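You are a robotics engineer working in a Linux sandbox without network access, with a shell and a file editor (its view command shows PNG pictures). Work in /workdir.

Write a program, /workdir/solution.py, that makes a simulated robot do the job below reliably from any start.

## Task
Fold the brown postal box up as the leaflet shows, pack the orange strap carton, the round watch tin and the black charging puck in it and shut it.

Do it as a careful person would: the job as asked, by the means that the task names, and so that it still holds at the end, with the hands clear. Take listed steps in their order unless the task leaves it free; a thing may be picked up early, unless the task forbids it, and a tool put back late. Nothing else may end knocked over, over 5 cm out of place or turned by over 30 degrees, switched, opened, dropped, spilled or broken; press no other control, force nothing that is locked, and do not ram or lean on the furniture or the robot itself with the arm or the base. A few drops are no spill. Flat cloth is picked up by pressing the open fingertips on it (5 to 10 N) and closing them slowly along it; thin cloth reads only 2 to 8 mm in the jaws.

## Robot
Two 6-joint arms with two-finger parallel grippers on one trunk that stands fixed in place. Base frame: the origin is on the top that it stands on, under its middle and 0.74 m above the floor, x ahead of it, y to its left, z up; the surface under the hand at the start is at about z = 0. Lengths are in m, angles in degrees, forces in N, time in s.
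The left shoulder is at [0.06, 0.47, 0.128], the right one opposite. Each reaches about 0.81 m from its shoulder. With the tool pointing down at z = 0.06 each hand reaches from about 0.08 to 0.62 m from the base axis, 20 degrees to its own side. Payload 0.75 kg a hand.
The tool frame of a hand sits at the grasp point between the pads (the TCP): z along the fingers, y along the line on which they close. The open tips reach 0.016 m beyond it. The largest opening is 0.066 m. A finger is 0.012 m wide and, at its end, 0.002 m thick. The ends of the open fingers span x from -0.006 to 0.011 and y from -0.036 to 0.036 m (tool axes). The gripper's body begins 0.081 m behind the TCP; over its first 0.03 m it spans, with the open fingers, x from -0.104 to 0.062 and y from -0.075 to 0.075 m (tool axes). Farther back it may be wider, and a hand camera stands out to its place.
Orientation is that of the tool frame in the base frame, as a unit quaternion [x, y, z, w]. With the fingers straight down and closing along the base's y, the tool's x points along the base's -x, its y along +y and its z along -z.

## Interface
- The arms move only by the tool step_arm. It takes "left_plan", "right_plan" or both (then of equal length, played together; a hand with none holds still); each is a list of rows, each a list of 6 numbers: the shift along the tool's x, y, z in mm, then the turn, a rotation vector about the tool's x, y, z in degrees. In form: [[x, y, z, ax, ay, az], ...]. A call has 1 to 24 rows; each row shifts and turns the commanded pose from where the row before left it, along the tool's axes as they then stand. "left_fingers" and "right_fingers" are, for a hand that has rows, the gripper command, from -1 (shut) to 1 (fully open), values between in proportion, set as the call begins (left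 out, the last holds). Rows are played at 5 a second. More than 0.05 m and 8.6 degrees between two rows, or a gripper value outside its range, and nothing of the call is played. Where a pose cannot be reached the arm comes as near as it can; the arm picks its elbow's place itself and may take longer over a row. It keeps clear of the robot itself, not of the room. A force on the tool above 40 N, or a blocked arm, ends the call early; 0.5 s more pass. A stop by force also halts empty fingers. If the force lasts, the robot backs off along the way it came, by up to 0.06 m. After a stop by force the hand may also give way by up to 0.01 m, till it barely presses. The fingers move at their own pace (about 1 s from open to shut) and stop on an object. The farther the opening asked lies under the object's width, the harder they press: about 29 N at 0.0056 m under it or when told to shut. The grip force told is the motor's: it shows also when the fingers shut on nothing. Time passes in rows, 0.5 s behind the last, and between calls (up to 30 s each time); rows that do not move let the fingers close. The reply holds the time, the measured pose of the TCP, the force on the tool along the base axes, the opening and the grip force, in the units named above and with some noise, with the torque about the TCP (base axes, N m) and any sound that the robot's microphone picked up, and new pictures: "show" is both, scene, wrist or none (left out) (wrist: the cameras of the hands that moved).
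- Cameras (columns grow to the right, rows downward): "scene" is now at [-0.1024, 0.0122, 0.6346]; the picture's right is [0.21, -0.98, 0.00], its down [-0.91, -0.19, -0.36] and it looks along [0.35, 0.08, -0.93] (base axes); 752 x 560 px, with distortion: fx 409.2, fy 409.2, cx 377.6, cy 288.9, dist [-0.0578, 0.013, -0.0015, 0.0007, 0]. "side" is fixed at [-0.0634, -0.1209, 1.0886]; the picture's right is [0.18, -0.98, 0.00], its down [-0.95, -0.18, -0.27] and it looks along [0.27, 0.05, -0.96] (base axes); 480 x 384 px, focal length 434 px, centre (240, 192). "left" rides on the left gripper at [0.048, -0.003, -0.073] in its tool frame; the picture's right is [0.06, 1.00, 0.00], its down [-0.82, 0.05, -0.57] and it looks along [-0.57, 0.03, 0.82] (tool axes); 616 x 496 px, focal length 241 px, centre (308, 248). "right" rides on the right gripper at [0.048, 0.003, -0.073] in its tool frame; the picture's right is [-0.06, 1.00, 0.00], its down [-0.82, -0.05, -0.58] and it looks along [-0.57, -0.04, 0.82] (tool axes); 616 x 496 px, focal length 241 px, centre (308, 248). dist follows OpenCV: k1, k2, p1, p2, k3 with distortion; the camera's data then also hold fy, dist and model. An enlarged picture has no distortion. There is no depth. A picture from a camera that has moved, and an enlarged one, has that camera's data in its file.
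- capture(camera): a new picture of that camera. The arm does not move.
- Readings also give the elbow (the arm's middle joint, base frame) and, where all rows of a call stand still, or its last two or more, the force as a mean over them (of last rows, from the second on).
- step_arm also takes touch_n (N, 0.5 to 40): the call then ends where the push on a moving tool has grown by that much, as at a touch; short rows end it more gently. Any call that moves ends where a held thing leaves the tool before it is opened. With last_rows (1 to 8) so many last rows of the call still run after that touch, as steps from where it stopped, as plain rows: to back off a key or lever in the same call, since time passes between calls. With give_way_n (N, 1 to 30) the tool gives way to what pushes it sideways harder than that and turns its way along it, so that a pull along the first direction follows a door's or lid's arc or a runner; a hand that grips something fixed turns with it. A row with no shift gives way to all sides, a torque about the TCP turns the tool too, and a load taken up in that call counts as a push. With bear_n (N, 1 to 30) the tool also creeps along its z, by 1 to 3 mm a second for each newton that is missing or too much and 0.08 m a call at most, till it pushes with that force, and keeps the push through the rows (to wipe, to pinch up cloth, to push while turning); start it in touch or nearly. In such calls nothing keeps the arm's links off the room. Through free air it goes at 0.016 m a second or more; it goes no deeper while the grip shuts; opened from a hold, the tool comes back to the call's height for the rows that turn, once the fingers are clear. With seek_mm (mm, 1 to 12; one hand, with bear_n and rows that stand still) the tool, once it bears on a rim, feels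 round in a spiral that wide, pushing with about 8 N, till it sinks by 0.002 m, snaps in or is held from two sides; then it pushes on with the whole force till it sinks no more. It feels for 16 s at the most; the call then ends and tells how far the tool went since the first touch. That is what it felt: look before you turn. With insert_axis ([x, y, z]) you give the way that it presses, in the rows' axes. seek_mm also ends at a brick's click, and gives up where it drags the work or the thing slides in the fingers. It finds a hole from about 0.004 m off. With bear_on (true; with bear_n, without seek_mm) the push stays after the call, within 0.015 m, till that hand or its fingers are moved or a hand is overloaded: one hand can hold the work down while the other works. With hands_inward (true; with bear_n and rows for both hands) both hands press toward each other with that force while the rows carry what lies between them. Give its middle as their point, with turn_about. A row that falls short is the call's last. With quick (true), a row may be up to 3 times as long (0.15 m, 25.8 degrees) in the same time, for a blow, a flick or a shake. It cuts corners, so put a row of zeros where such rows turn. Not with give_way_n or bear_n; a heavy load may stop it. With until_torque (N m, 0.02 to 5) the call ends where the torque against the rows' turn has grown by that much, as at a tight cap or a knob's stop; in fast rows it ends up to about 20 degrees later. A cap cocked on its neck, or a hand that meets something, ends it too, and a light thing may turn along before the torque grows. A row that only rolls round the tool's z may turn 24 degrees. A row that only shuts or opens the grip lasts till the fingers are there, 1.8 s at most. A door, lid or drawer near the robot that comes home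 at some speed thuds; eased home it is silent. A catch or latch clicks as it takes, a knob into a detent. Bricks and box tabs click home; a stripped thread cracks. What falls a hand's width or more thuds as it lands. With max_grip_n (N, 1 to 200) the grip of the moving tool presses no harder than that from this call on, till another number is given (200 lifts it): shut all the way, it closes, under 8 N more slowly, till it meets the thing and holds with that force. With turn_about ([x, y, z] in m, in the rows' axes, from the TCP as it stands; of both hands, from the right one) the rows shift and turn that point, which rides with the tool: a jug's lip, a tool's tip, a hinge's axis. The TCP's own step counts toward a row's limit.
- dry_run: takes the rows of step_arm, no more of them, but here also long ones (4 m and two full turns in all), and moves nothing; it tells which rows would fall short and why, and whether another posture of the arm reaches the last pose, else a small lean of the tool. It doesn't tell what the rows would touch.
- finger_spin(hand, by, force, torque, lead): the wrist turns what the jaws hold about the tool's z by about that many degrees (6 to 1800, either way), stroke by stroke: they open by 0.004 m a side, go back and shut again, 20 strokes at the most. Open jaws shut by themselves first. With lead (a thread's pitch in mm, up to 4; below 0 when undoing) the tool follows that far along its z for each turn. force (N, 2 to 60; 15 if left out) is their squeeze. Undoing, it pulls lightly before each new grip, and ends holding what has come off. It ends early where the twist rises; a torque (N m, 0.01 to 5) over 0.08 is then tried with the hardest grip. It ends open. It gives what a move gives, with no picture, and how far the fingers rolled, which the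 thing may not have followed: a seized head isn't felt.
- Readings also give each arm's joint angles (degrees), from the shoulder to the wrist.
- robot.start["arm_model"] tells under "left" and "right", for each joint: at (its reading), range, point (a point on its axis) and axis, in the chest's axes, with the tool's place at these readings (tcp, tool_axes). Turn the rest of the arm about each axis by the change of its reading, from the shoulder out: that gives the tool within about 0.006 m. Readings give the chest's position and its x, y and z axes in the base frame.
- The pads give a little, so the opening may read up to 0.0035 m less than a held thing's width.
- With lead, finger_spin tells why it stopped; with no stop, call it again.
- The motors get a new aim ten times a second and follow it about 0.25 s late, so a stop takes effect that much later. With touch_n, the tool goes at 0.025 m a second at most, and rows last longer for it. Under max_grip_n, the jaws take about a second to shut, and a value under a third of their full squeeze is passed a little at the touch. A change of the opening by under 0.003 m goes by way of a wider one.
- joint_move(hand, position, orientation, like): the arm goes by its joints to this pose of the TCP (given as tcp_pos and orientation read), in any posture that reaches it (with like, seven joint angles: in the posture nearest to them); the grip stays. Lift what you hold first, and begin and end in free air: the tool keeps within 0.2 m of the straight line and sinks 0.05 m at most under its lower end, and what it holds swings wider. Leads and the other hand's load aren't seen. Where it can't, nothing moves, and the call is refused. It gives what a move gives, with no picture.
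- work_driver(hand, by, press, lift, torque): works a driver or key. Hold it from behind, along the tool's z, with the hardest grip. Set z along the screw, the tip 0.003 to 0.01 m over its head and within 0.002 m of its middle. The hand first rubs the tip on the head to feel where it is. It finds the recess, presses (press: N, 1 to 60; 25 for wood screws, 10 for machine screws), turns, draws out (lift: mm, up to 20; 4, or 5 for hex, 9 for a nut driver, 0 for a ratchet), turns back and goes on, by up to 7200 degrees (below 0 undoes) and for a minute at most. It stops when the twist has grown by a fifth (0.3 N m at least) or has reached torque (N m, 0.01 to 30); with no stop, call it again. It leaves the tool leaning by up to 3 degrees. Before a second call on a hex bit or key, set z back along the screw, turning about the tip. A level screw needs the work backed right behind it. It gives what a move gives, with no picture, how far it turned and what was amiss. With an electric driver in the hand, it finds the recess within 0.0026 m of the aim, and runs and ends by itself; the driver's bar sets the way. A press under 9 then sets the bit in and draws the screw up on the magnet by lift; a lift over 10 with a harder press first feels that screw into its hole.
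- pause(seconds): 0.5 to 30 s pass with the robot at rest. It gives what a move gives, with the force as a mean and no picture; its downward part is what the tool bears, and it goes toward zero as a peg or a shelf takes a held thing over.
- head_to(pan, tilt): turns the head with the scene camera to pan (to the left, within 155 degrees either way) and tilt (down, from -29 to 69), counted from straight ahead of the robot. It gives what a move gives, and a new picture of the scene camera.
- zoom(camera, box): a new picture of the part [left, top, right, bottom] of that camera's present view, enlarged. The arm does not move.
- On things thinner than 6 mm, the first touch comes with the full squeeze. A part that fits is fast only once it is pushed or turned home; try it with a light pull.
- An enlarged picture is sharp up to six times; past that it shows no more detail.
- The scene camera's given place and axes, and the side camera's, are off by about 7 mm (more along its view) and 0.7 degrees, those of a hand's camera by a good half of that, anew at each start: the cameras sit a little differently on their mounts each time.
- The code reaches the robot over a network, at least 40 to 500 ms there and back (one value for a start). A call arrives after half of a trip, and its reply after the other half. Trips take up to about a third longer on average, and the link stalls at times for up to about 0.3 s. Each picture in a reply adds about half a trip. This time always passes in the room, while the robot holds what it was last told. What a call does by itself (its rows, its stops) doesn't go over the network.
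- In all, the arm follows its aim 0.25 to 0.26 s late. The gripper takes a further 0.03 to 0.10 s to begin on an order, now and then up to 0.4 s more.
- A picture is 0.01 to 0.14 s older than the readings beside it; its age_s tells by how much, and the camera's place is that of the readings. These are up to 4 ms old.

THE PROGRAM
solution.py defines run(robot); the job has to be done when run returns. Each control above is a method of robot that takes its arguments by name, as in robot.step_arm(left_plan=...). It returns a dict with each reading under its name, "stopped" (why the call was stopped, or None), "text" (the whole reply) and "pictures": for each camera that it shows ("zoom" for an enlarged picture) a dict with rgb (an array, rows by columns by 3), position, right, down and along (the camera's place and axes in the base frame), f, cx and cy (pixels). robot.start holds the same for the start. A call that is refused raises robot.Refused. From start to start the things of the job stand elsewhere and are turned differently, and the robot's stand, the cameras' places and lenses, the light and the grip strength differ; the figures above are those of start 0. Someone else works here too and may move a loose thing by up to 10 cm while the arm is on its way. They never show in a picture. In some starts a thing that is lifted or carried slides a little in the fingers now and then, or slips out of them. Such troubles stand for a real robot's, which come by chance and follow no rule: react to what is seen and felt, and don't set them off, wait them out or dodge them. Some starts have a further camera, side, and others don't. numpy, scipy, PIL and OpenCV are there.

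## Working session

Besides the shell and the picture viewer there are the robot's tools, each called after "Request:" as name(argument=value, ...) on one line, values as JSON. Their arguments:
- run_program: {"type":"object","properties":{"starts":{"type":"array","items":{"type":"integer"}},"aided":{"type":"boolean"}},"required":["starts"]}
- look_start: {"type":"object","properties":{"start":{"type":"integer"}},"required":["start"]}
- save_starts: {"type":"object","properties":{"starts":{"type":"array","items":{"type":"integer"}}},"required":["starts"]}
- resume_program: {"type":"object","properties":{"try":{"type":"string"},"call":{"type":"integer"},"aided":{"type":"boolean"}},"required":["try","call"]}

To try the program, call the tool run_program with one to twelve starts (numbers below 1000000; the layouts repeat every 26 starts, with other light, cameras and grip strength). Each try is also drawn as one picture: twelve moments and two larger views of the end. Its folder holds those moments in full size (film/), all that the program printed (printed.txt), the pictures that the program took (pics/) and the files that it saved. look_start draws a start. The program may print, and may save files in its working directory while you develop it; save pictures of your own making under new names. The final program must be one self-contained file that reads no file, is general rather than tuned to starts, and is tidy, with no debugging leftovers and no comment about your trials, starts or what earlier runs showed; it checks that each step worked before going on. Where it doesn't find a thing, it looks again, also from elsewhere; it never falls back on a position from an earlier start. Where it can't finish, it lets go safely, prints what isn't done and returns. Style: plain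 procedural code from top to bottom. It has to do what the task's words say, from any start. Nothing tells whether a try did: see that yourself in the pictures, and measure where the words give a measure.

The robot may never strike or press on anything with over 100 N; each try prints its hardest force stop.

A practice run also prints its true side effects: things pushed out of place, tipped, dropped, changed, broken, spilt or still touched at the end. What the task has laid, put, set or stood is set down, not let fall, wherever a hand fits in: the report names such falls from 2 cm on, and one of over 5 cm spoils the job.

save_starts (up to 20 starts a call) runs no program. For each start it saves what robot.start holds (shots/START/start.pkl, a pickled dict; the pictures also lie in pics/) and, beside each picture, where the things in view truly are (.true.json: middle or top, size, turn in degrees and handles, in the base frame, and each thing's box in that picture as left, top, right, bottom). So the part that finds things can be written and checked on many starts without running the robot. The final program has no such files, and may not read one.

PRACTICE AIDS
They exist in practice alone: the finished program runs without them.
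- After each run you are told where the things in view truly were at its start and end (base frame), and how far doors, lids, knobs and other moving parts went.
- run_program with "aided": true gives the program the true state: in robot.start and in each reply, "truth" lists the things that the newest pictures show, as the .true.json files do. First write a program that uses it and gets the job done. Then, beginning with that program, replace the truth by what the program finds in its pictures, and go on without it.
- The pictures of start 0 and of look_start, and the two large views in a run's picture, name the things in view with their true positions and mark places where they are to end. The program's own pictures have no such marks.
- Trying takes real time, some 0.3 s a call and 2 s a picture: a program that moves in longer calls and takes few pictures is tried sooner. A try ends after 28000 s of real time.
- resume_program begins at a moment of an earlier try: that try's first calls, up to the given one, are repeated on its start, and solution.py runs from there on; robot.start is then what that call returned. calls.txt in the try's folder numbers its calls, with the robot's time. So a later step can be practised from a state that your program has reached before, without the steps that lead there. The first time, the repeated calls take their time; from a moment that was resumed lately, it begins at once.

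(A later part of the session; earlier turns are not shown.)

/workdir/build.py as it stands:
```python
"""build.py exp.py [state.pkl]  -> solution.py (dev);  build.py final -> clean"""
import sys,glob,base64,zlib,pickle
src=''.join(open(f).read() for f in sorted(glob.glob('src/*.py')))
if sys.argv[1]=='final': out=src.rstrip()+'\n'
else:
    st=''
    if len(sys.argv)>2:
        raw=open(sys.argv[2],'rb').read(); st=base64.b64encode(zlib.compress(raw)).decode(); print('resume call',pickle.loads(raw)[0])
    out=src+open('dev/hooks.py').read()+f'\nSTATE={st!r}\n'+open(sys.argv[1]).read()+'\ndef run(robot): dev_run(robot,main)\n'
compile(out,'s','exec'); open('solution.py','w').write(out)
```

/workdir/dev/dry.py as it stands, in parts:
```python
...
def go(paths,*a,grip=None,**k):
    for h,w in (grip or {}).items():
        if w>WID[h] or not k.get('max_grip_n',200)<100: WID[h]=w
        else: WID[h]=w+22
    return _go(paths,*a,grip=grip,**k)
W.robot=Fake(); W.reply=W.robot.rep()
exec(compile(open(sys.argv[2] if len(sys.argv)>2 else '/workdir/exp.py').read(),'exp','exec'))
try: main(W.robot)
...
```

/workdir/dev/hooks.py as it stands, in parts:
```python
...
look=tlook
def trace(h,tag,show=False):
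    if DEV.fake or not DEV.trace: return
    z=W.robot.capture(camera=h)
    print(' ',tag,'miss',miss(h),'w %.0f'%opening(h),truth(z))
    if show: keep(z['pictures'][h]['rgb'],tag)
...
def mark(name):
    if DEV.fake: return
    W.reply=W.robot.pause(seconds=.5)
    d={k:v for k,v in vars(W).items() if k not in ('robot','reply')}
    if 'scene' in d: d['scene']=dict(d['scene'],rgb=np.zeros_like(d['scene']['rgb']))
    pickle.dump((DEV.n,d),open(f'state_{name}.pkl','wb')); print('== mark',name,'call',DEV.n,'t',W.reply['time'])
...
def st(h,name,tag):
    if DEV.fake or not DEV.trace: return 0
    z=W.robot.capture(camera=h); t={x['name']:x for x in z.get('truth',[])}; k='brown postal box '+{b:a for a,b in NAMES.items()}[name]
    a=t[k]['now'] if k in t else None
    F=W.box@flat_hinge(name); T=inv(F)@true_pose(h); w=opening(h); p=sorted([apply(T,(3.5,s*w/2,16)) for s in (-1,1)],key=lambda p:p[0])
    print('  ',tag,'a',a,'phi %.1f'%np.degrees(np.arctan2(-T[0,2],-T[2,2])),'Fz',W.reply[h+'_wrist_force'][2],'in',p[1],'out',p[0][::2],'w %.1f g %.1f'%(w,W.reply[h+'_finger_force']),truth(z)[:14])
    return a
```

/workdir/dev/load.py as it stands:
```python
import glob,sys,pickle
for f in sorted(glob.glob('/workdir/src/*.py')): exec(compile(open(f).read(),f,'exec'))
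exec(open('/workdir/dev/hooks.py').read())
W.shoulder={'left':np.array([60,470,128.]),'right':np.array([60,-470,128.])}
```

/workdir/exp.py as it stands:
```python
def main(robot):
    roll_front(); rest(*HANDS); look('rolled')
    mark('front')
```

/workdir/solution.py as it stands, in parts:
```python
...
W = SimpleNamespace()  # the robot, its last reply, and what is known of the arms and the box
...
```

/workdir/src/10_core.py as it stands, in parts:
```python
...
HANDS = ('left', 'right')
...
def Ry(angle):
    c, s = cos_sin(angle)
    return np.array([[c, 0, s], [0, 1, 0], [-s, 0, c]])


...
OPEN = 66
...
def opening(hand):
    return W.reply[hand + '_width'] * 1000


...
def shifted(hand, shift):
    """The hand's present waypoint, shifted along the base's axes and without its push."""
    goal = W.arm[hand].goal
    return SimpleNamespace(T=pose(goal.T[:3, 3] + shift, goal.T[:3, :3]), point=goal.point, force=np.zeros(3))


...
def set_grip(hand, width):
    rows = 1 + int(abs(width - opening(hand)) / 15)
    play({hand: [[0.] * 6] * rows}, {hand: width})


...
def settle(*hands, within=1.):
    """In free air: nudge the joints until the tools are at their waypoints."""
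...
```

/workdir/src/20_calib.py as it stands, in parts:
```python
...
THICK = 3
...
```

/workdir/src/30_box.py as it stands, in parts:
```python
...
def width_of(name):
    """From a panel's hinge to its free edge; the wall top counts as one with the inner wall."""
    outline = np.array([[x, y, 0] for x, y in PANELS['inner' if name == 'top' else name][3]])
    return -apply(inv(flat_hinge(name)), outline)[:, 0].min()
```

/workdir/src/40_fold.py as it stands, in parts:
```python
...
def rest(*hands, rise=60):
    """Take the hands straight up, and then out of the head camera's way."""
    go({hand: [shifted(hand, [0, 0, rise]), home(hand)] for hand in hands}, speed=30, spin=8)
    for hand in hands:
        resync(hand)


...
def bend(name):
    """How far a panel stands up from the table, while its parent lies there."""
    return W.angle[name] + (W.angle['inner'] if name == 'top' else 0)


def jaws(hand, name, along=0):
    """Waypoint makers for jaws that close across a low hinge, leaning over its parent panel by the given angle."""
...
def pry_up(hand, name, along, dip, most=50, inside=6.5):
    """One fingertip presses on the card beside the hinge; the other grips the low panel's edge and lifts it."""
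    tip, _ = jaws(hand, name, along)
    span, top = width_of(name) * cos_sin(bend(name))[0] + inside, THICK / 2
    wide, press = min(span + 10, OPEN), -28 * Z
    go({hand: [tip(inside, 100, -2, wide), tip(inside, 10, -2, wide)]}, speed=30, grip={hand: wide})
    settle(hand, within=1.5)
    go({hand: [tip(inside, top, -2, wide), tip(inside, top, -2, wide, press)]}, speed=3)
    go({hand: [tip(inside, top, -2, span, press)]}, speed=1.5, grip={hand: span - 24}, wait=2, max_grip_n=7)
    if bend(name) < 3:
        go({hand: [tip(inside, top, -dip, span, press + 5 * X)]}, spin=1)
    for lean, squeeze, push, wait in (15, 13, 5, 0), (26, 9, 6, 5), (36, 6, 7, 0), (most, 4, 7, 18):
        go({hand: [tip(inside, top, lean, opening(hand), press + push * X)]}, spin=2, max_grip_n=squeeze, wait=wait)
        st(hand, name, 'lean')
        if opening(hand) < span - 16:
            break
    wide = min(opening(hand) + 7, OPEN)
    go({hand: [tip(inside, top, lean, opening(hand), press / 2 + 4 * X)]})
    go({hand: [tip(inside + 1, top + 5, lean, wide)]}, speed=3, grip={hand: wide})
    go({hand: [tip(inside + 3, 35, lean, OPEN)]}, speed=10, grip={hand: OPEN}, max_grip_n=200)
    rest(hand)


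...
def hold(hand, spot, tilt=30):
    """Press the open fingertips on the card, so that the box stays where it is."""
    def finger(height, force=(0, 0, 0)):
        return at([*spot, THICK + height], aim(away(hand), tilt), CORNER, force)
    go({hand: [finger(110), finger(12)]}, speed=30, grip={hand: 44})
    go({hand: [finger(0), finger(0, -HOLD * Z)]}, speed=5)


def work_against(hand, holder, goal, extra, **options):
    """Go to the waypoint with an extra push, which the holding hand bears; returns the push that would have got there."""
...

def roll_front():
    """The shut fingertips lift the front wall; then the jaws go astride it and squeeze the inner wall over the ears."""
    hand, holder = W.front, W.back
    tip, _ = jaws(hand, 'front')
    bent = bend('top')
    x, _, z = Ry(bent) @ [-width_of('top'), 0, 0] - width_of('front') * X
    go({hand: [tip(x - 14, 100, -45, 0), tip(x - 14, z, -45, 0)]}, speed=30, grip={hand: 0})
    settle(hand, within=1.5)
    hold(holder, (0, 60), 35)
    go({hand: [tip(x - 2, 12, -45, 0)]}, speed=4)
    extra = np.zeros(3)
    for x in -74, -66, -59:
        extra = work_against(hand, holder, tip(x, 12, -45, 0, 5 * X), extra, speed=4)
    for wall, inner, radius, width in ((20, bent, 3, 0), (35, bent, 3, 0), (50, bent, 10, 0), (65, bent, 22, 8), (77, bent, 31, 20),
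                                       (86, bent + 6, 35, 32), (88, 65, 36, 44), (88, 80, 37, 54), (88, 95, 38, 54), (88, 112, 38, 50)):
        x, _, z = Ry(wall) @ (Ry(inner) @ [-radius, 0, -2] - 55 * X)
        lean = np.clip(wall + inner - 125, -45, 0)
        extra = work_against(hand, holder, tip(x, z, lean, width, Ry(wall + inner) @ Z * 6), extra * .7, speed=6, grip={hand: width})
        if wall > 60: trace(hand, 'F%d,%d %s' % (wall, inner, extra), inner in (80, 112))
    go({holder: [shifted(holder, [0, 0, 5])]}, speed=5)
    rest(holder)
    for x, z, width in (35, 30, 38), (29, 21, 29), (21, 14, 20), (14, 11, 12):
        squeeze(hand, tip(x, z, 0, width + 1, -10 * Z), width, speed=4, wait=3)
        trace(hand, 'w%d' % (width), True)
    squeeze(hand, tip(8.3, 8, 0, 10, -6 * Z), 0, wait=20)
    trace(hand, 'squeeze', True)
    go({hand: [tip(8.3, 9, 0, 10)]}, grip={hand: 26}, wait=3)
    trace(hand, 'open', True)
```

Request:
resume_program(try="033_start0", call=240, aided=true)

```text
start 0: the program ran to its end; ended at 466 s after 51 calls; force stops 0; side effects: post box front is still touched; post box inner is still touched; picture: runs/036_start0/film.png
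truly, at the start (base frame, m): brown postal box middle [0.195, -0.045, 0.002], turned 164.0 degrees; orange strap carton middle [0.11, 0.253, 0.013], turned 111.0 degrees; brown postal box inside top [0.195, -0.047, 0.003], turned 164.0 degrees; round watch tin middle [0.038, 0.229, 0.014], turned 108.0 degrees; black charging puck middle [0.179, 0.275, 0.013], turned 108.0 degrees; brown postal box left lid wing middle [0.239, -0.254, 0.002], turned to 0.0 degrees (shut 90.0, open 0.0); goods tray middle [0.11, 0.253, 0.006], turned 108.0 degrees; brown postal box lid flap middle [0.12, -0.307, 0.002], turned to 0.0 degrees (shut 90.0, open 0.0); brown postal box left back ear middle [0.275, -0.167, 0.002], turned to 0.0 degrees (shut 90.0, open 0.0); brown postal box inner wall middle [0.236, 0.099, 0.002], turned to 0.0 degrees (shut 90.0, open 0.0); brown postal box lid middle [0.144, -0.224, 0.002], turned to 0.0 degrees (shut 90.0, open 0.0); brown postal box wall top middle [0.229, 0.073, 0.002], turned to -0.0 degrees (shut 90.0, open 0.0); brown postal box front wall middle [0.221, 0.047, 0.002], turned to -0.0 degrees (shut 90.0, open 0.0); brown postal box left front ear middle [0.328, 0.018, 0.002], turned to -0.0 degrees (shut 90.0, open 0.0); brown postal box right front ear middle [0.116, 0.079, 0.002], turned to -0.0 degrees (shut 90.0, open 0.0); postal box leaflet middle [0.464, -0.016, 0.133], turned -83.0 degrees
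truly, at the end (base frame, m): brown postal box middle [0.208, 0.373, 0.173], turned 135.0 degrees; orange strap carton middle [0.11, 0.253, 0.013], turned 111.0 degrees; brown postal box inside top [0.206, 0.371, 0.174], turned 135.0 degrees; round watch tin middle [0.038, 0.229, 0.014], turned 108.0 degrees; black charging puck middle [0.179, 0.275, 0.013], turned 108.0 degrees; brown postal box wall top middle [0.232, 0.396, 0.254], turned to 41.4 degrees (shut 90.0, open 0.0); brown postal box front wall middle [0.243, 0.407, 0.232], turned to 87.6 degrees (shut 90.0, open 0.0); brown postal box inner wall middle [0.228, 0.393, 0.232], turned to 103.2 degrees (shut 90.0, open 0.0); brown postal box left front ear middle [0.281, 0.363, 0.231], turned to 89.3 degrees (shut 90.0, open 0.0); brown postal box right front ear middle [0.198, 0.446, 0.232], turned to 89.3 degrees (shut 90.0, open 0.0); brown postal box left side middle [0.261, 0.302, 0.193], turned to 87.0 degrees (shut 90.0, open 0.0); brown postal box right side middle [0.137, 0.426, 0.195], turned to 87.0 degrees (shut 90.0, open 0.0); brown postal box back wall middle [0.15, 0.316, 0.123], turned to 0.5 degrees (shut 90.0, open 0.0); brown postal box left back ear middle [0.204, 0.245, 0.142], turned to -0.9 degrees (shut 90.0, open 0.0); brown postal box right back ear middle [0.079, 0.37, 0.145], turned to -1.0 degrees (shut 90.0, open 0.0); brown postal box lid middle [0.094, 0.261, 0.077], turned to 1.0 degrees (shut 90.0, open 0.0)
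truly, parts that move: brown postal box left lid wing turns from 90 (shut) to 0 (open) degrees: 0 at the start, 0 to 0.8 on the way, 0.8 at the end; brown postal box lid flap turns from 90 (shut) to 0 (open) degrees: 0 at the start, 0 to 0.5 on the way, 0.5 at the end; brown postal box left back ear turns from 90 (shut) to 0 (open) degrees: 0 at the start, -0.9 to 0 on the way, -0.9 at the end; brown postal box inner wall turns from 90 (shut) to 0 (open) degrees: 0 at the start, 0 to 123.7 on the way, 103.2 at the end; brown postal box lid turns from 90 (shut) to 0 (open) degrees: 0 at the start, -0.2 to 1 on the way, 1 at the end; brown postal box wall top turns from 90 (shut) to 0 (open) degrees: -0 at the start, -0 to 59.2 on the way, 41.4 at the end; brown postal box front wall turns from 90 (shut) to 0 (open) degrees: -0 at the start, -0.1 to 90.6 on the way, 87.6 at the end; brown postal box left front ear turns from 90 (shut) to 0 (open) degrees: -0 at the start, -0 to 90.9 on the way, 89.3 at the end
  F65,37 [-0.2  2.7  0.5] miss [1.6 1.4 0. ] w 8 dbox 0,0,-0 L=80 R=80 Lf=86 Rf=86 Rb=-1 F=62 T=4 I=45
  F77,37 [-0.2  2.7  1.1] miss [ 0.8  0.6 -1.1] w 19 dbox 0,0,-0 L=80 R=80 Lf=86 Rf=86 Rb=-1 F=72 T=4 I=47
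  F86,43 [-0.1  2.1  2.1] miss [ 0.6 -0.7 -3.2] w 31 dbox 0,0,-0 L=80 R=80 Lf=88 Rf=88 Rb=-1 F=82 T=5 I=50
  F88,65 [-0.1  1.8  2.4] miss [ 0.5 -0.3 -2.1] w 44 dbox 0,0,-0 L=80 R=80 Lf=89 Rf=89 Rb=-1 F=88 T=8 I=60
  F88,80 [-0.2  1.7  1.8] miss [-0.2  0.5  0.1] w 54 dbox 0,0,-0 L=80 R=80 Lf=89 Rf=89 Rb=-1 F=88 T=10 I=69
  F88,95 [-0.   0.3  2. ] miss [-0.2 -2.3 -3.2] w 54 dbox 0,0,-0 L=80 R=80 Lf=89 Rf=89 Rb=-1 F=87 T=11 I=90
  F88,112 [ 0.3 -1.1  0.5] miss [ 0.  -1.1  0.9] w 50 dbox 0,0,-0 L=81 R=81 Lf=90 Rf=89 Rb=-1 F=89 T=11 I=100
  w38 miss [-1.1 -3.2  2.6] w 38 dbox -1,-6,-0 L=83 R=83 Lf=91 Rf=91 Rb=-1 F=91 T=14 I=109
  w29 miss [-1.7 -2.3  8.9] w 32 dbox -1,-4,-0 L=84 R=84 Lf=91 Rf=91 Rb=-1 F=91 T=16 I=116
  w20 miss [-2.2 -0.9 14.6] w 24 dbox -1,-2,-0 L=85 R=85 Lf=90 Rf=90 Rb=-1 F=90 T=25 I=119
  w12 miss [-2.1 -2.1 11.9] w 14 dbox -1,-1,-0 L=87 R=87 Lf=90 Rf=90 Rb=-1 F=90 T=42 I=124
  squeeze miss [-2.5  0.5 12.1] w 8 dbox -1,-0,-0 TILT 1 z0.002 L=88 R=88 Lf=90 Rf=90 Rb=-1 F=90 T=59 I=120
  open miss [-2.1 -0.4  7.4] w 26 dbox -1,-8,-0 L=87 R=87 Lf=90 Rf=90 Rb=-1 F=89 T=44 I=110
LOOK rolled 464.0 box 200,375,135 moved -4,-471,-43 L=87 R=87 Lf=89 Rf=89 F=88 T=41 I=103 TILT 32
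== mark front call 291 t 466.1
```

```bash
cd /workdir
sed -i "s/truth(z)\[:14\])/truth(z).replace('L=80 R=80 Lf=86 Rf=86 Rb=-1','')[:40])/" dev/hooks.py
python3 - <<'E'
s=open('/workdir/src/40_fold.py').read()
s=s.replace("""    if bend(name) < 3:
        go({hand: [tip(inside, top, -dip, span, press + 5 * X)]}, spin=1)
""","""    st(hand, name, 'closed')
    if bend(name) < 3:
        go({hand: [tip(inside, top, -dip, span, press + 5 * X)]}, spin=1)
    st(hand, name, 'dip')
""").replace("for lean, squeeze, push, wait in (15, 13, 5, 0), (26, 9, 6, 5)","for lean, squeeze, push, wait in (3, 13, 5, 0), (9, 13, 5, 0), (15, 13, 5, 0), (20, 9, 6, 0), (26, 9, 6, 5)")
open('/workdir/src/40_fold.py','w').write(s)
open('/workdir/exp.py','w').write('''def main(robot):
    pry_up(W.front,'top',0,4.5,most=42,inside=9); look('pry')
    mark('top')
''')
E
python3 dev/dry.py runs/033_start0/state_ears.pkl; python3 build.py exp.py runs/033_start0/state_ears.pkl; grep -n "h=W" runs/034_start0/solution.py runs/033_start0/solution.py | cut -c1-200; head -30 runs/033_start0/printed.txt | cut -c1-170
```

```text
l pry_up:86 < main:2 {'lim': 2} [-77, 57, 38, 11, 124, -72]
l rest:14 < pry_up:87 < main:2 {'lim': -9, 'jump': -24} [-22, -32, 116, -1, 94, 23]
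time 38.0
resume call 201
runs/034_start0/solution.py:864:    h=W.back
runs/033_start0/solution.py:860:    h=W.back
   gripped l miss [0.8 0.5 0.4] F [-1.9  0.2  4.9] w 1.8 dbox 0,0,-0 L=80 Lb=-1 Rb=-1
   ear l miss [0.5 1.7 0.6] F [  5.  -11.    0.4] w 1.8 dbox 0,0,-0 L=80 Lf=148 Lb=-1 Rb=-1 B=-2 lid=1
   gripped l miss [-0.5 -1.1  0.1] F [ 0.4 -2.2  3.6] w 1.8 dbox 0,0,-0 R=81 Lb=-1 Rb=-1
   ear l miss [0.5 0.2 0.6] F [  1.3 -10.9   0. ] w 1.8 dbox 0,0,-0 R=81 Rf=148 Lb=-1 Rb=-1
LOOK ears 328.6 box 183,-86,178 moved 5,7,-0 L=80 R=80 
== mark ears call 201 t 330.3
LOOK pry 369.0 box 184,-93,178 moved -1,7,-0 L=80 R=80 I=21 
LOOK pry 404.5 box 183,-96,178 moved 1,3,-0 L=80 R=80 I=37 
== mark inner call 240 t 406.1
   wedge l miss [-1.8  0.7  1.3] F [ 3.2 -8.1  1.4] w 0.0 dbox 0,0,-0 L=80 R=80 Lf=86 Rf=86 Rb=-1 T=1 I=38
   F15 [-0.6  1.3 -0.8] [ 3.3 -0.2 -0.3] l miss [-1.9  2.4  3.5] F [-1.1 -2.2 -2.6] w 0.0 dbox 0,0,-0 L=80 R=80 Lf=86 Rf=86 Rb=-1 F=1 T=4 I=50
   F23 [-0.7  0.4 -2.6] [ 3.2 -0.2 -0.3] l miss [-1.6  0.9  2.9] F [-0.1 -1.4 -4.7] w 0.0 dbox 0,0,-0 L=80 R=80 Lf=86 Rf=86 Rb=-1 F=5 T=6 I=53
   F32 [-0.3 -2.2 -4.9] [ 3.3 -0.2 -0.4] l miss [-1.2 -0.5  1.9] F [ 1.1 -9.4 -0.1] w 0.0 dbox 0,0,-0 L=80 R=80 Lf=86 Rf=86 Rb=-1 F=10 T=8 I=61
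   F43 [-0.1 -3.3 -4.7] [ 3.3 -0.2 -0.4] l miss [ 0.3 -1.3 -1.6] F [  2.  -10.    1.3] w 0.0 dbox 0,0,-0 L=80 R=80 Lf=86 Rf=86 Rb=-1 F=16 T=11 I=72
   F56 [ 0.  -3.8 -5. ] [ 3.3 -0.2 -0.4] l miss [ 0.3 -0.3 -0.1] F [  1.7 -10.3   1.9] w 0.0 dbox 0,0,-0 L=80 R=80 Lf=86 Rf=86 Rb=-1 F=29 T=11 I=78
   F70 [-0.2 -2.6 -3.9] [ 3.2 -0.2 -0.4] l miss [ 0.5  0.1 -1.2] F [  0.8 -10.5   3.5] w 0.0 dbox 0,0,-0 L=80 R=80 Lf=86 Rf=86 Rb=-1 F=42 T=11 I=84
   F84 [-0.1 -2.7 -3.5] [ 3.2 -0.2 -0.4] l miss [ 0.5 -0.5 -1.3] F [  1.3 -10.9   3.9] w 0.0 dbox 0,0,-0 L=80 R=80 Lf=86 Rf=86 Rb=-1 F=55 T=11 I=87
   F97 [-0.3 -1.1 -2.2] [ 3.2 -0.2 -0.4] l miss [ 0.6 -0.  -2. ] F [ 1.2 -8.7  3.9] w 0.0 dbox 0,0,-0 L=80 R=80 Lf=86 Rf=86 Rb=-1 F=69 T=11 I=90
   spread l miss [ 0.7  8.4 13.5] F [-0.8  1.7  8.8] w 43.2 dbox 0,0,-0 L=82 R=81 Lf=82 Rf=83 Rb=-1 F=57 T=12 I=98
   w44 [-0.3  3.9 -4.8] [ 3.2 -0.3 -0.4] l miss [ 1.  10.2 15. ] F [ 1.8 -7.5  6.8] w 43.6 dbox 0,0,-0 L=83 R=83 Lf=98 Rf=98 Rb=-1 F=69 T=12 I=98
   w46 [ 0.1  3.5 -6.8] [ 3.1 -0.3 -0.4] l miss [ 0.4  6.5 10.4] F [ 0.7 -7.   8.4] w 43.6 dbox 0,0,-0 L=90 R=90 Lf=94 Rf=94 Rb=-1 F=65 T=11 I=109
   w44 [ 0.4  2.3 -8. ] [ 3.1 -0.3 -0.4] l miss [ 0.6  6.6 13.2] F [ 1.  -6.8 17.2] w 41.8 dbox 0,0,-0 L=90 R=90 Lf=91 Rf=92 Rb=-1 F=65 T=11 I=110
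   w38 [ 0.9  0.3 -8. ] [ 3.2 -0.2 -0.3] l miss [ 0.2  6.9 19. ] F [ 2.8 -8.5 22.4] w 35.3 dbox 0,0,-0 L=90 R=90 Lf=92 Rf=92 Rb=-1 F=65 T=11 I=110
   w30 [ 1.8 -2.8 -8. ] [ 3.2 -0.2 -0.3] l miss [ 0.4  7.7 26.9] F [  3.4 -14.   26.5] w 28.4 dbox 0,0,-0 L=90 R=90 Lf=92 Rf=92 Rb=-1 F=66 T=11 I=110
   w21 [ 2.5 -4.9 -8. ] [ 3.1 -0.1 -0.4] l miss [ 0.5 11.8 34.2] F [-0.4  4.9 35.6] w 20.2 dbox 0,0,-0 L=92 R=92 Lf=100 Rf=100 Rb=-1 F=70 T=10 I=111
   w12 [ 3.4 -7.6 -8. ] [ 3.  -0.2 -0.4] l miss [ 0.3 13.8 39.8] F [ 0.4  3.  39.5] w 11.2 dbox 0,0,-0 L=92 R=92 Lf=100 Rf=100 Rb=-1 F=72 T=10 I=111
   squeeze l miss [ 0.3 15.5 36.6] F [ 0.3  7.1 26.6] w 0.0 dbox -1,-0,-0 L=92 R=92 Lf=100 Rf=100 Rb=-1 F=80 T=9 I=112
   open l miss [ 0.6 23.6 37.9] F [ 0.8 11.5 12.2] w 23.0 dbox 0,0,-0 L=92 R=92 Lf=89 Rf=89 Rb=-1 F=76 T=9 I=114
LOOK rolled 462.3 box 185,-106,177 moved -2,10,-1 L=81 R=81 Lf=85 
== mark front call 291 t 464.0
```

```bash
cd /workdir && sed -i 's/W.front/W.back/' exp.py && python3 dev/dry.py runs/033_start0/state_ears.pkl; python3 build.py exp.py runs/033_start0/state_ears.pkl
```

```text
time 39.4
resume call 201
```

Request:
resume_program(try="033_start0", call=201, aided=true)

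```text
start 0: the program ran to its end; ended at 375 s after 36 calls; force stops 0; side effects: none; picture: runs/037_start0/film.png
truly, at the start (base frame, m): brown postal box middle [0.195, -0.045, 0.002], turned 164.0 degrees; orange strap carton middle [0.11, 0.253, 0.013], turned 111.0 degrees; brown postal box inside top [0.195, -0.047, 0.003], turned 164.0 degrees; round watch tin middle [0.038, 0.229, 0.014], turned 108.0 degrees; black charging puck middle [0.179, 0.275, 0.013], turned 108.0 degrees; brown postal box left lid wing middle [0.239, -0.254, 0.002], turned to 0.0 degrees (shut 90.0, open 0.0); goods tray middle [0.11, 0.253, 0.006], turned 108.0 degrees; brown postal box lid flap middle [0.12, -0.307, 0.002], turned to 0.0 degrees (shut 90.0, open 0.0); brown postal box left back ear middle [0.275, -0.167, 0.002], turned to 0.0 degrees (shut 90.0, open 0.0); brown postal box inner wall middle [0.236, 0.099, 0.002], turned to 0.0 degrees (shut 90.0, open 0.0); brown postal box lid middle [0.144, -0.224, 0.002], turned to 0.0 degrees (shut 90.0, open 0.0); brown postal box wall top middle [0.229, 0.073, 0.002], turned to -0.0 degrees (shut 90.0, open 0.0); brown postal box front wall middle [0.221, 0.047, 0.002], turned to -0.0 degrees (shut 90.0, open 0.0); brown postal box left front ear middle [0.328, 0.018, 0.002], turned to -0.0 degrees (shut 90.0, open 0.0); brown postal box right front ear middle [0.116, 0.079, 0.002], turned to -0.0 degrees (shut 90.0, open 0.0); postal box leaflet middle [0.464, -0.016, 0.133], turned -83.0 degrees
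truly, at the end (base frame, m): brown postal box middle [0.188, -0.101, 0.002], turned 178.0 degrees; orange strap carton middle [0.11, 0.253, 0.013], turned 111.0 degrees; brown postal box inside top [0.188, -0.103, 0.003], turned 178.0 degrees; round watch tin middle [0.038, 0.229, 0.014], turned 108.0 degrees; black charging puck middle [0.179, 0.275, 0.013], turned 108.0 degrees; brown postal box lid flap middle [0.18, -0.373, 0.002], turned to 0.5 degrees (shut 90.0, open 0.0); brown postal box left lid wing middle [0.282, -0.293, 0.002], turned to 0.8 degrees (shut 90.0, open 0.0); brown postal box lid middle [0.183, -0.287, 0.002], turned to 0.0 degrees (shut 90.0, open 0.0); brown postal box left back ear middle [0.276, -0.199, 0.025], turned to -1.0 degrees (shut 90.0, open 0.0); goods tray middle [0.11, 0.253, 0.006], turned 108.0 degrees; brown postal box right lid wing middle [0.082, -0.287, 0.002], turned to 0.4 degrees (shut 90.0, open 0.0); brown postal box back wall middle [0.185, -0.197, 0.002], turned to 0.0 degrees (shut 90.0, open 0.0); brown postal box right back ear middle [0.094, -0.193, 0.025], turned to -1.1 degrees (shut 90.0, open 0.0); brown postal box left side middle [0.279, -0.104, 0.025], turned to 79.9 degrees (shut 90.0, open 0.0); brown postal box right side middle [0.098, -0.098, 0.025], turned to 80.5 degrees (shut 90.0, open 0.0); brown postal box inner wall middle [0.193, 0.048, 0.009], turned to 18.1 degrees (shut 90.0, open 0.0)
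truly, parts that move: brown postal box left lid wing turns from 90 (shut) to 0 (open) degrees: 0 at the start, 0 to 0.8 on the way, 0.8 at the end; brown postal box lid flap turns from 90 (shut) to 0 (open) degrees: 0 at the start, 0 to 0.5 on the way, 0.5 at the end; brown postal box left back ear turns from 90 (shut) to 0 (open) degrees: 0 at the start, -1 to 0 on the way, -1 at the end; brown postal box inner wall turns from 90 (shut) to 0 (open) degrees: 0 at the start, -0.3 to 40.3 on the way, 18.1 at the end; brown postal box lid turns from 90 (shut) to 0 (open) degrees: 0 at the start, 0 to 0 on the way, 0 at the end; brown postal box wall top turns from 90 (shut) to 0 (open) degrees: -0 at the start, -0.2 to 14.3 on the way, 0.4 at the end; brown postal box front wall turns from 90 (shut) to 0 (open) degrees: -0 at the start, -0.3 to 0.3 on the way, -0 at the end; brown postal box left front ear turns from 90 (shut) to 0 (open) degrees: -0 at the start, -0 to 85.8 on the way, 85.8 at the end
   closed a 1.3 phi -1.9 Fz 26.9 in [ 9.5 -0.3  1.1] out [-52.8  -1. ] w 62.3 g 5.5 dbox 0,0,-0 L=80 R=80 Lf=86 Rf=86 Lb=-1 
   dip a 0.7 phi -3.2 Fz 20.1 in [-0.8 -0.2  1.4] out [-52.5  -1.5] w 51.8 g 5.6 dbox 0,0,-0 L=80 R=80 Lf=86 Rf=86 Lb=-1 
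   lean a 3.2 phi 3.5 Fz 24.8 in [ 5.  -1.3  1.4] out [-45.7   4.5] w 50.8 g 11.3 dbox -0,6,-0 L=80 R=80 Lf=86 Rf=86 Lb=-1
   lean a 5.7 phi 9.3 Fz 23.8 in [ 6.1 -1.3  1.3] out [-43.6   9.4] w 50.4 g 10.9 dbox -0,7,-0 L=80 R=80 Lf=86 Rf=86 Lb=-1
   lean a 9.0 phi 14.7 Fz 25.2 in [ 7.3 -1.3  1.4] out [-41.5  14.2] w 50.4 g 11.1 dbox -0,8,-0 L=80 R=80 Lf=86 Rf=86 Lb=-1
   lean a 11.9 phi 19.8 Fz 25.9 in [ 7.2 -1.4  1.6] out [-39.8  18.6] w 50.0 g 8.2 dbox -0,8,-0 L=80 R=80 Lf=86 Rf=86 Lb=-1
   lean a 14.3 phi 25.8 Fz 25.2 in [ 8.3 -1.2  1.7] out [-36.7  23.5] w 50.0 g 7.2 dbox -0,9,1 L=80 R=80 Lf=86 Rf=86 Lb=-1 
   lean a 14.3 phi 35.5 Fz 26.8 in [ 8.6 -0.8  2.1] out [-31.6  30.7] w 49.3 g 4.9 dbox -0,9,1 L=80 R=80 Lf=86 Rf=86 Lb=-1 
   lean a 10.6 phi 41.9 Fz 22.8 in [ 8.8 -0.4  2.4] out [-27.1  34.6] w 48.2 g 3.0 dbox -0,9,1 L=80 R=80 Lf=86 Rf=86 Lb=-1 
LOOK pry 373.1 box 183,-99,178 moved -0,13,-0 L=80 R=80 I=18 
== mark top call 237 t 375.2
```

```bash
cd /workdir
cat > exp.py <<'E'
def pry_top(hand, lean0=-2.6):
    name='top'; inside=9.5
    tip, _ = jaws(hand, name, 0)
    span, top = width_of(name) + inside, THICK / 2
    wide, press = OPEN, -28 * Z
    go({hand: [tip(inside, 100, lean0, wide), tip(inside, 10, lean0, wide)]}, speed=30, grip={hand: wide})
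    settle(hand, within=1.)
    go({hand: [tip(inside, top, lean0, wide), tip(inside, top, lean0, wide, press)]}, speed=3)
    st(hand, name, 'down')
    go({hand: [tip(inside, top, lean0, span, press + 3 * X)]}, speed=1.5, grip={hand: 55}, wait=2, max_grip_n=7)
    st(hand, name, 'closed')
    for lean, squeeze, push, wait in (2, 10, 5, 0), (8, 13, 5, 0), (15, 13, 5, 0), (20, 11, 6, 0), (26, 9, 6, 5), (36, 7, 7, 0), (44, 6, 7, 18):
        go({hand: [tip(inside, top, lean, opening(hand), press + push * X)]}, spin=2, max_grip_n=squeeze, wait=wait)
        st(hand, name, 'lean')
    wide = min(opening(hand) + 7, OPEN)
    go({hand: [tip(inside, top, lean, opening(hand), press / 2 + 4 * X)]})
    go({hand: [tip(inside + 1, top + 5, lean, wide)]}, speed=3, grip={hand: wide})
    go({hand: [tip(inside + 3, 35, lean, OPEN)]}, speed=10, grip={hand: OPEN}, max_grip_n=200)
    rest(hand)
def main(robot):
    pry_top(W.back); look('pry')
    mark('top')
E
sed -i "s/truth(z).replace('L=80 R=80 Lf=86 Rf=86 Rb=-1','')\[:40\])/' '.join(x for x in truth(z).split() if x[0] not in 'LR'))/" dev/hooks.py
python3 dev/dry.py runs/033_start0/state_ears.pkl; python3 build.py exp.py runs/033_start0/state_ears.pkl
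```

```text
time 37.8
resume call 201
```

Request:
resume_program(try="033_start0", call=201, aided=true)

```text
start 0: the program ran to its end; ended at 373 s after 34 calls; force stops 0; side effects: none; picture: runs/038_start0/film.png
truly, at the start (base frame, m): brown postal box middle [0.195, -0.045, 0.002], turned 164.0 degrees; orange strap carton middle [0.11, 0.253, 0.013], turned 111.0 degrees; brown postal box inside top [0.195, -0.047, 0.003], turned 164.0 degrees; round watch tin middle [0.038, 0.229, 0.014], turned 108.0 degrees; black charging puck middle [0.179, 0.275, 0.013], turned 108.0 degrees; brown postal box left lid wing middle [0.239, -0.254, 0.002], turned to 0.0 degrees (shut 90.0, open 0.0); goods tray middle [0.11, 0.253, 0.006], turned 108.0 degrees; brown postal box lid flap middle [0.12, -0.307, 0.002], turned to 0.0 degrees (shut 90.0, open 0.0); brown postal box left back ear middle [0.275, -0.167, 0.002], turned to 0.0 degrees (shut 90.0, open 0.0); brown postal box inner wall middle [0.236, 0.099, 0.002], turned to 0.0 degrees (shut 90.0, open 0.0); brown postal box lid middle [0.144, -0.224, 0.002], turned to 0.0 degrees (shut 90.0, open 0.0); brown postal box wall top middle [0.229, 0.073, 0.002], turned to -0.0 degrees (shut 90.0, open 0.0); brown postal box front wall middle [0.221, 0.047, 0.002], turned to -0.0 degrees (shut 90.0, open 0.0); brown postal box left front ear middle [0.328, 0.018, 0.002], turned to -0.0 degrees (shut 90.0, open 0.0); brown postal box right front ear middle [0.116, 0.079, 0.002], turned to -0.0 degrees (shut 90.0, open 0.0); postal box leaflet middle [0.464, -0.016, 0.133], turned -83.0 degrees
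truly, at the end (base frame, m): brown postal box middle [0.187, -0.099, 0.002], turned 177.0 degrees; orange strap carton middle [0.11, 0.253, 0.013], turned 111.0 degrees; brown postal box inside top [0.187, -0.101, 0.003], turned 177.0 degrees; round watch tin middle [0.038, 0.229, 0.014], turned 108.0 degrees; black charging puck middle [0.179, 0.275, 0.013], turned 108.0 degrees; brown postal box lid flap middle [0.175, -0.371, 0.002], turned to 0.5 degrees (shut 90.0, open 0.0); brown postal box left lid wing middle [0.278, -0.292, 0.002], turned to 0.8 degrees (shut 90.0, open 0.0); brown postal box lid middle [0.178, -0.285, 0.002], turned to 0.0 degrees (shut 90.0, open 0.0); brown postal box left back ear middle [0.274, -0.198, 0.025], turned to -1.0 degrees (shut 90.0, open 0.0); goods tray middle [0.11, 0.253, 0.006], turned 108.0 degrees; brown postal box right lid wing middle [0.078, -0.283, 0.002], turned to 0.4 degrees (shut 90.0, open 0.0); brown postal box back wall middle [0.182, -0.195, 0.002], turned to 0.0 degrees (shut 90.0, open 0.0); brown postal box right back ear middle [0.092, -0.19, 0.025], turned to -1.1 degrees (shut 90.0, open 0.0); brown postal box left side middle [0.277, -0.103, 0.025], turned to 79.9 degrees (shut 90.0, open 0.0); brown postal box right side middle [0.096, -0.095, 0.025], turned to 80.4 degrees (shut 90.0, open 0.0); brown postal box inner wall middle [0.193, 0.049, 0.011], turned to 21.6 degrees (shut 90.0, open 0.0)
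truly, parts that move: brown postal box left lid wing turns from 90 (shut) to 0 (open) degrees: 0 at the start, 0 to 0.8 on the way, 0.8 at the end; brown postal box lid flap turns from 90 (shut) to 0 (open) degrees: 0 at the start, 0 to 0.5 on the way, 0.5 at the end; brown postal box left back ear turns from 90 (shut) to 0 (open) degrees: 0 at the start, -1 to 0 on the way, -1 at the end; brown postal box inner wall turns from 90 (shut) to 0 (open) degrees: 0 at the start, 0 to 37.2 on the way, 21.6 at the end; brown postal box lid turns from 90 (shut) to 0 (open) degrees: 0 at the start, 0 to 0 on the way, 0 at the end; brown postal box wall top turns from 90 (shut) to 0 (open) degrees: -0 at the start, -0.2 to 14.9 on the way, 1.4 at the end; brown postal box front wall turns from 90 (shut) to 0 (open) degrees: -0 at the start, -0.2 to 0.3 on the way, -0.1 at the end; brown postal box left front ear turns from 90 (shut) to 0 (open) degrees: -0 at the start, -0 to 85.8 on the way, 85.5 at the end
   down a 0.5 phi -2.4 Fz 24.0 in [ 9.5 -0.3  1.4] out [-56.3  -1.4] w 65.9 g 0.1 dbox 0,0,-0
   closed a 0.7 phi -2.5 Fz 24.9 in [ 9.7 -0.7  1.1] out [-52.8  -1.7] w 62.6 g 6.4 dbox 0,0,-0
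   lean a 3.8 phi 2.0 Fz 24.8 in [ 9.7 -0.6  1.4] out [-52.6   3.6] w 62.3 g 8.3 dbox 0,0,-0 T=4 I=3
   lean a 7.1 phi 7.5 Fz 25.8 in [ 9.8 -0.6  1.6] out [-51.3   9.7] w 61.6 g 11.4 dbox 0,0,-0 T=7 I=7
   lean a 11.5 phi 14.4 Fz 27.1 in [ 9.8 -0.5  1.3] out [-49.5  16.5] w 61.2 g 10.7 dbox 0,0,-0 T=12 I=11
   lean a 14.5 phi 19.5 Fz 26.1 in [ 9.9 -0.4  1.6] out [-47.1  21.8] w 60.5 g 9.8 dbox 0,0,-0 T=14 I=15
   lean a 14.9 phi 25.4 Fz 27.8 in [10.3 -0.3  1.9] out [-43.7  27.5] w 59.8 g 7.0 dbox 0,0,-0 T=15 I=22
   lean a 13.6 phi 35.2 Fz 29.4 in [10.2  0.2  2.2] out [-36.6  35.2] w 57.2 g 3.3 dbox -1,-0,-0 T=14 I=37
   lean a 2.0 phi 43.8 Fz 17.9 in [8.9 0.5 2. ] out [-28.   37.4] w 51.1 g 0.2 dbox -0,8,-0 T=2 I=22
LOOK pry 370.4 box 182,-97,177 moved 1,11,-1 L=80 R=80 I=22 
== mark top call 235 t 372.5
```

```bash
cd /workdir
python3 - <<'E'
s=open('src/40_fold.py').read()
s=s.replace("""    st(hand, name, 'closed')
""","").replace("""    st(hand, name, 'dip')
""","").replace("for lean, squeeze, push, wait in (3, 13, 5, 0), (9, 13, 5, 0), (15, 13, 5, 0), (20, 9, 6, 0), (26, 9, 6, 5)","for lean, squeeze, push, wait in (15, 13, 5, 0), (26, 9, 6, 5)")
i=s.index('def roll_front')
s=s[:i]+'''def on_front(wall, top=0, inner=0, radius=0):
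    """A point on the inner wall's outer face, by the three creases' angles, in the frame of the front wall's hinge."""
    return (Ry(wall) @ (Ry(top) @ (Ry(inner) @ [-radius, 0, -2] - 6.8 * X) - 48.2 * X))[::2]


def raise_front():
    """The shut fingertips wedge under the raised inner wall and stand the front wall up against the ears."""
    hand, holder = W.front, W.back
    tip, _ = jaws(hand, 'front')
    bent = bend('top')
    x, z = on_front(0, 0, bent, width_of('inner'))
    go({hand: [tip(x - 14, 100, -45, 0), tip(x - 14, z, -45, 0)]}, speed=30, grip={hand: 0})
    settle(hand, within=1.5)
    hold(holder, (0, 45), 35)
    go({hand: [tip(x - 2, 12, -45, 0)]}, speed=4)
    extra = np.zeros(3)
    for x in -74, -66, -59:
        extra = work_against(hand, holder, tip(x, 12, -45, 0, 5 * X), extra, speed=4)
    for wall, wait in (20, 0), (35, 0), (50, 0), (65, 0), (77, 0), (86, 12):
        goal = tip(*on_front(wall, 0, bent, 3), -45, 0, Ry(wall + 15) @ Z * 6)
        extra = work_against(hand, holder, goal, extra * .7, speed=6, wait=wait)
    trace(hand, 'up')
    go({hand: [tip(*on_front(wall, 0, bent, 3), -45, 0) for wall in (75, 60, 45)] + [tip(-75, 60, -45, 0)]}, speed=8)
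    W.angle['front'] = 48


def curl_top():
    """The jaws clamp the inner wall and its crease straight, and turn it about the front wall's top."""
    hand, holder = W.front, W.back
    tip, _ = jaws(hand, 'front')
    wall = W.angle['front']

    def clamp(lean, aside=0, back=-3, push=0):
        x, _, z = Ry(lean) @ [aside, 0, back] - Ry(wall) @ X * 48.2
        return tip(x, z, lean, 0, Ry(wall) @ [3, 0, -8] * push)
    go({hand: [tip(-100, 90, -40, 0), clamp(wall - 80, 14, 70)]}, speed=25, grip={hand: 46})
    settle(hand, within=1.5)
    go({holder: [shifted(holder, [0, 0, 40])]})
    hold(holder, (0, 140), 30)
    go({hand: [clamp(wall - 80, 14)]}, speed=12)
    trace(hand, 'astride', True)
    go({hand: [clamp(wall - 90)]}, speed=4, grip={hand: 0}, wait=3)
    trace(hand, 'clamped', True)
    extra = np.zeros(3)
    for lean, wait in (-25, 0), (-8, 0), (10, 0), (27, 0), (42, 20):
        extra = work_against(hand, holder, clamp(lean, push=1), extra * .7, spin=5, wait=wait)
        trace(hand, 'lean%d %s' % (lean, extra), lean == 42)
    go({hand: [clamp(8)]}, spin=6)
    set_grip(hand, 30)
    go({hand: [clamp(15, 0, 75)], holder: [shifted(holder, [0, 0, 40])]})
    trace(hand, 'curled', True)
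    W.angle.update(top=48, inner=8)


def roll_in():
    """One finger pushes the inner wall over the ears; then the jaws go astride and squeeze it till its tabs click."""
    hand, holder = W.front, W.back
    tip, _ = jaws(hand, 'front')
    x, z = on_front(W.angle['front'], W.angle['top'], W.angle['inner'], 35)
    go({hand: [tip(x - 20, 125, -15, 54), tip(x - 20, z, -15, 54)]}, speed=25, grip={hand: 54})
    hold(holder, (0, 55), 35)
    extra = np.zeros(3)
    for wall, top, inner, lean in (58, 58, 12, -10), (72, 64, 16, 0), (84, 70, 20, 0), (88, 80, 28, 0):
        goal = tip(*on_front(wall, top, inner, 35), lean, 54, Ry(wall + top + inner) @ Z * 5)
        extra = work_against(hand, holder, goal, extra * .7, speed=6)
        trace(hand, 'F%d %s' % (wall, extra), wall == 88)
    go({holder: [shifted(holder, [0, 0, 5])]}, speed=5)
    rest(holder)
    for x, z, width in (36, 29, 39), (30, 21, 30), (22, 14, 21), (15, 11, 13):
        squeeze(hand, tip(x, z, 0, width + 1, -10 * Z), width, speed=4, wait=3)
        trace(hand, 'w%d' % (width), width < 22)
    squeeze(hand, tip(8.3, 8, 0, 10, -6 * Z), 0, wait=20)
    trace(hand, 'squeeze', True)
    go({hand: [tip(8.3, 10, 0, 10)]}, grip={hand: 56}, wait=4)
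    trace(hand, 'open', True)
'''
open('src/40_fold.py','w').write(s)
open('exp.py','w').write('''def main(robot):
    raise_front(); curl_top(); mark('curled'); roll_in(); rest(*HANDS); look('rolled')
    mark('front')
''')
E
python3 dev/dry.py runs/033_start0/state_inner.pkl; python3 build.py exp.py runs/033_start0/state_inner.pkl
```

```text
l raise_front:174 < main:2 {'jump': -14} [-60, 6, 137, -100, 20, 34]
l curl_top:198 < main:2 {'jump': -17} [-67, 4, 113, -23, 33, -50]
l curl_top:204 < main:2 {'jump': -15} [-67, 14, 120, -70, 15, -3]
l work_against:123 < curl_top:208 < main:2 {'lim': -9, 'jump': -21, 'ik': -15} [-78, 73, 11, 12, 135, -69]
l curl_top:210 < main:2 {'lim': -5, 'jump': -25, 'ik': -1} [-75, 35, 72, 1, 78, -73]
l roll_in:222 < main:2 {'jump': -16} [-70, 12, 104, -8, 49, -64]
r rest:14 < roll_in:230 < main:2 {'jump': -21} [23, -32, 116, -2, 96, -20]
l squeeze:156 < roll_in:234 < main:2 {'card': 6} [-75, 38, 72, -1, 68, -73]
l roll_in:236 < main:2 {'card': 7} [-75, 38, 72, -1, 68, -73]
time 108.39999999999998
resume call 240
```

```bash
cd /workdir && python3 - <<'E'
s=open('src/40_fold.py').read()
s=s.replace("""    for lean, wait in (-25, 0), (-8, 0), (10, 0), (27, 0), (42, 20):
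""","""    for wall, lean, wait in (45, -28, 0), (40, -14, 0), (35, 0, 0), (29, 14, 0), (22, 27, 20):
""").replace("lean == 42)","lean == 27)").replace("""    go({hand: [clamp(8)]}, spin=6)
    set_grip(hand, 30)
    go({hand: [clamp(15, 0, 75)], holder: [shifted(holder, [0, 0, 40])]})
""","""    wall = 28
    go({hand: [clamp(-8)]}, spin=6)
    set_grip(hand, 30)
    go({hand: [clamp(-5, 0, 70)], holder: [shifted(holder, [0, 0, 40])]})
""").replace("W.angle.update(top=48, inner=8)","W.angle.update(front=28, top=52, inner=8)")
s=s.replace("for wall, top, inner, lean in (58, 58, 12, -10), (72, 64, 16, 0),","for wall, top, inner, lean in (42, 56, 10, -22), (58, 60, 13, -10), (72, 65, 16, 0),")
s=s.replace("[tip(x - 20, 125, -15, 54), tip(x - 20, z, -15, 54)]","[tip(x - 20, 100, -25, 54), tip(x - 20, z, -25, 54)]")
s=s.replace("""    go({hand: [tip(x - 20, 100, -25, 54)""","""    go({hand: [tip(x - 20, 100, -25, 54)""")
open('src/40_fold.py','w').write(s)
E
python3 dev/dry.py runs/033_start0/state_inner.pkl; python3 build.py exp.py runs/033_start0/state_inner.pkl
```

```text
l raise_front:174 < main:2 {'jump': -14} [-60, 6, 137, -100, 20, 34]
l curl_top:198 < main:2 {'jump': -17} [-67, 4, 113, -23, 33, -50]
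l curl_top:204 < main:2 {'jump': -15} [-67, 14, 120, -70, 15, -3]
l work_against:123 < curl_top:208 < main:2 {'jump': -23} [-77, 50, 53, 6, 101, -74]
r rest:14 < roll_in:231 < main:2 {'jump': -21} [23, -32, 116, -2, 96, -20]
time 107.99999999999999
resume call 240
```

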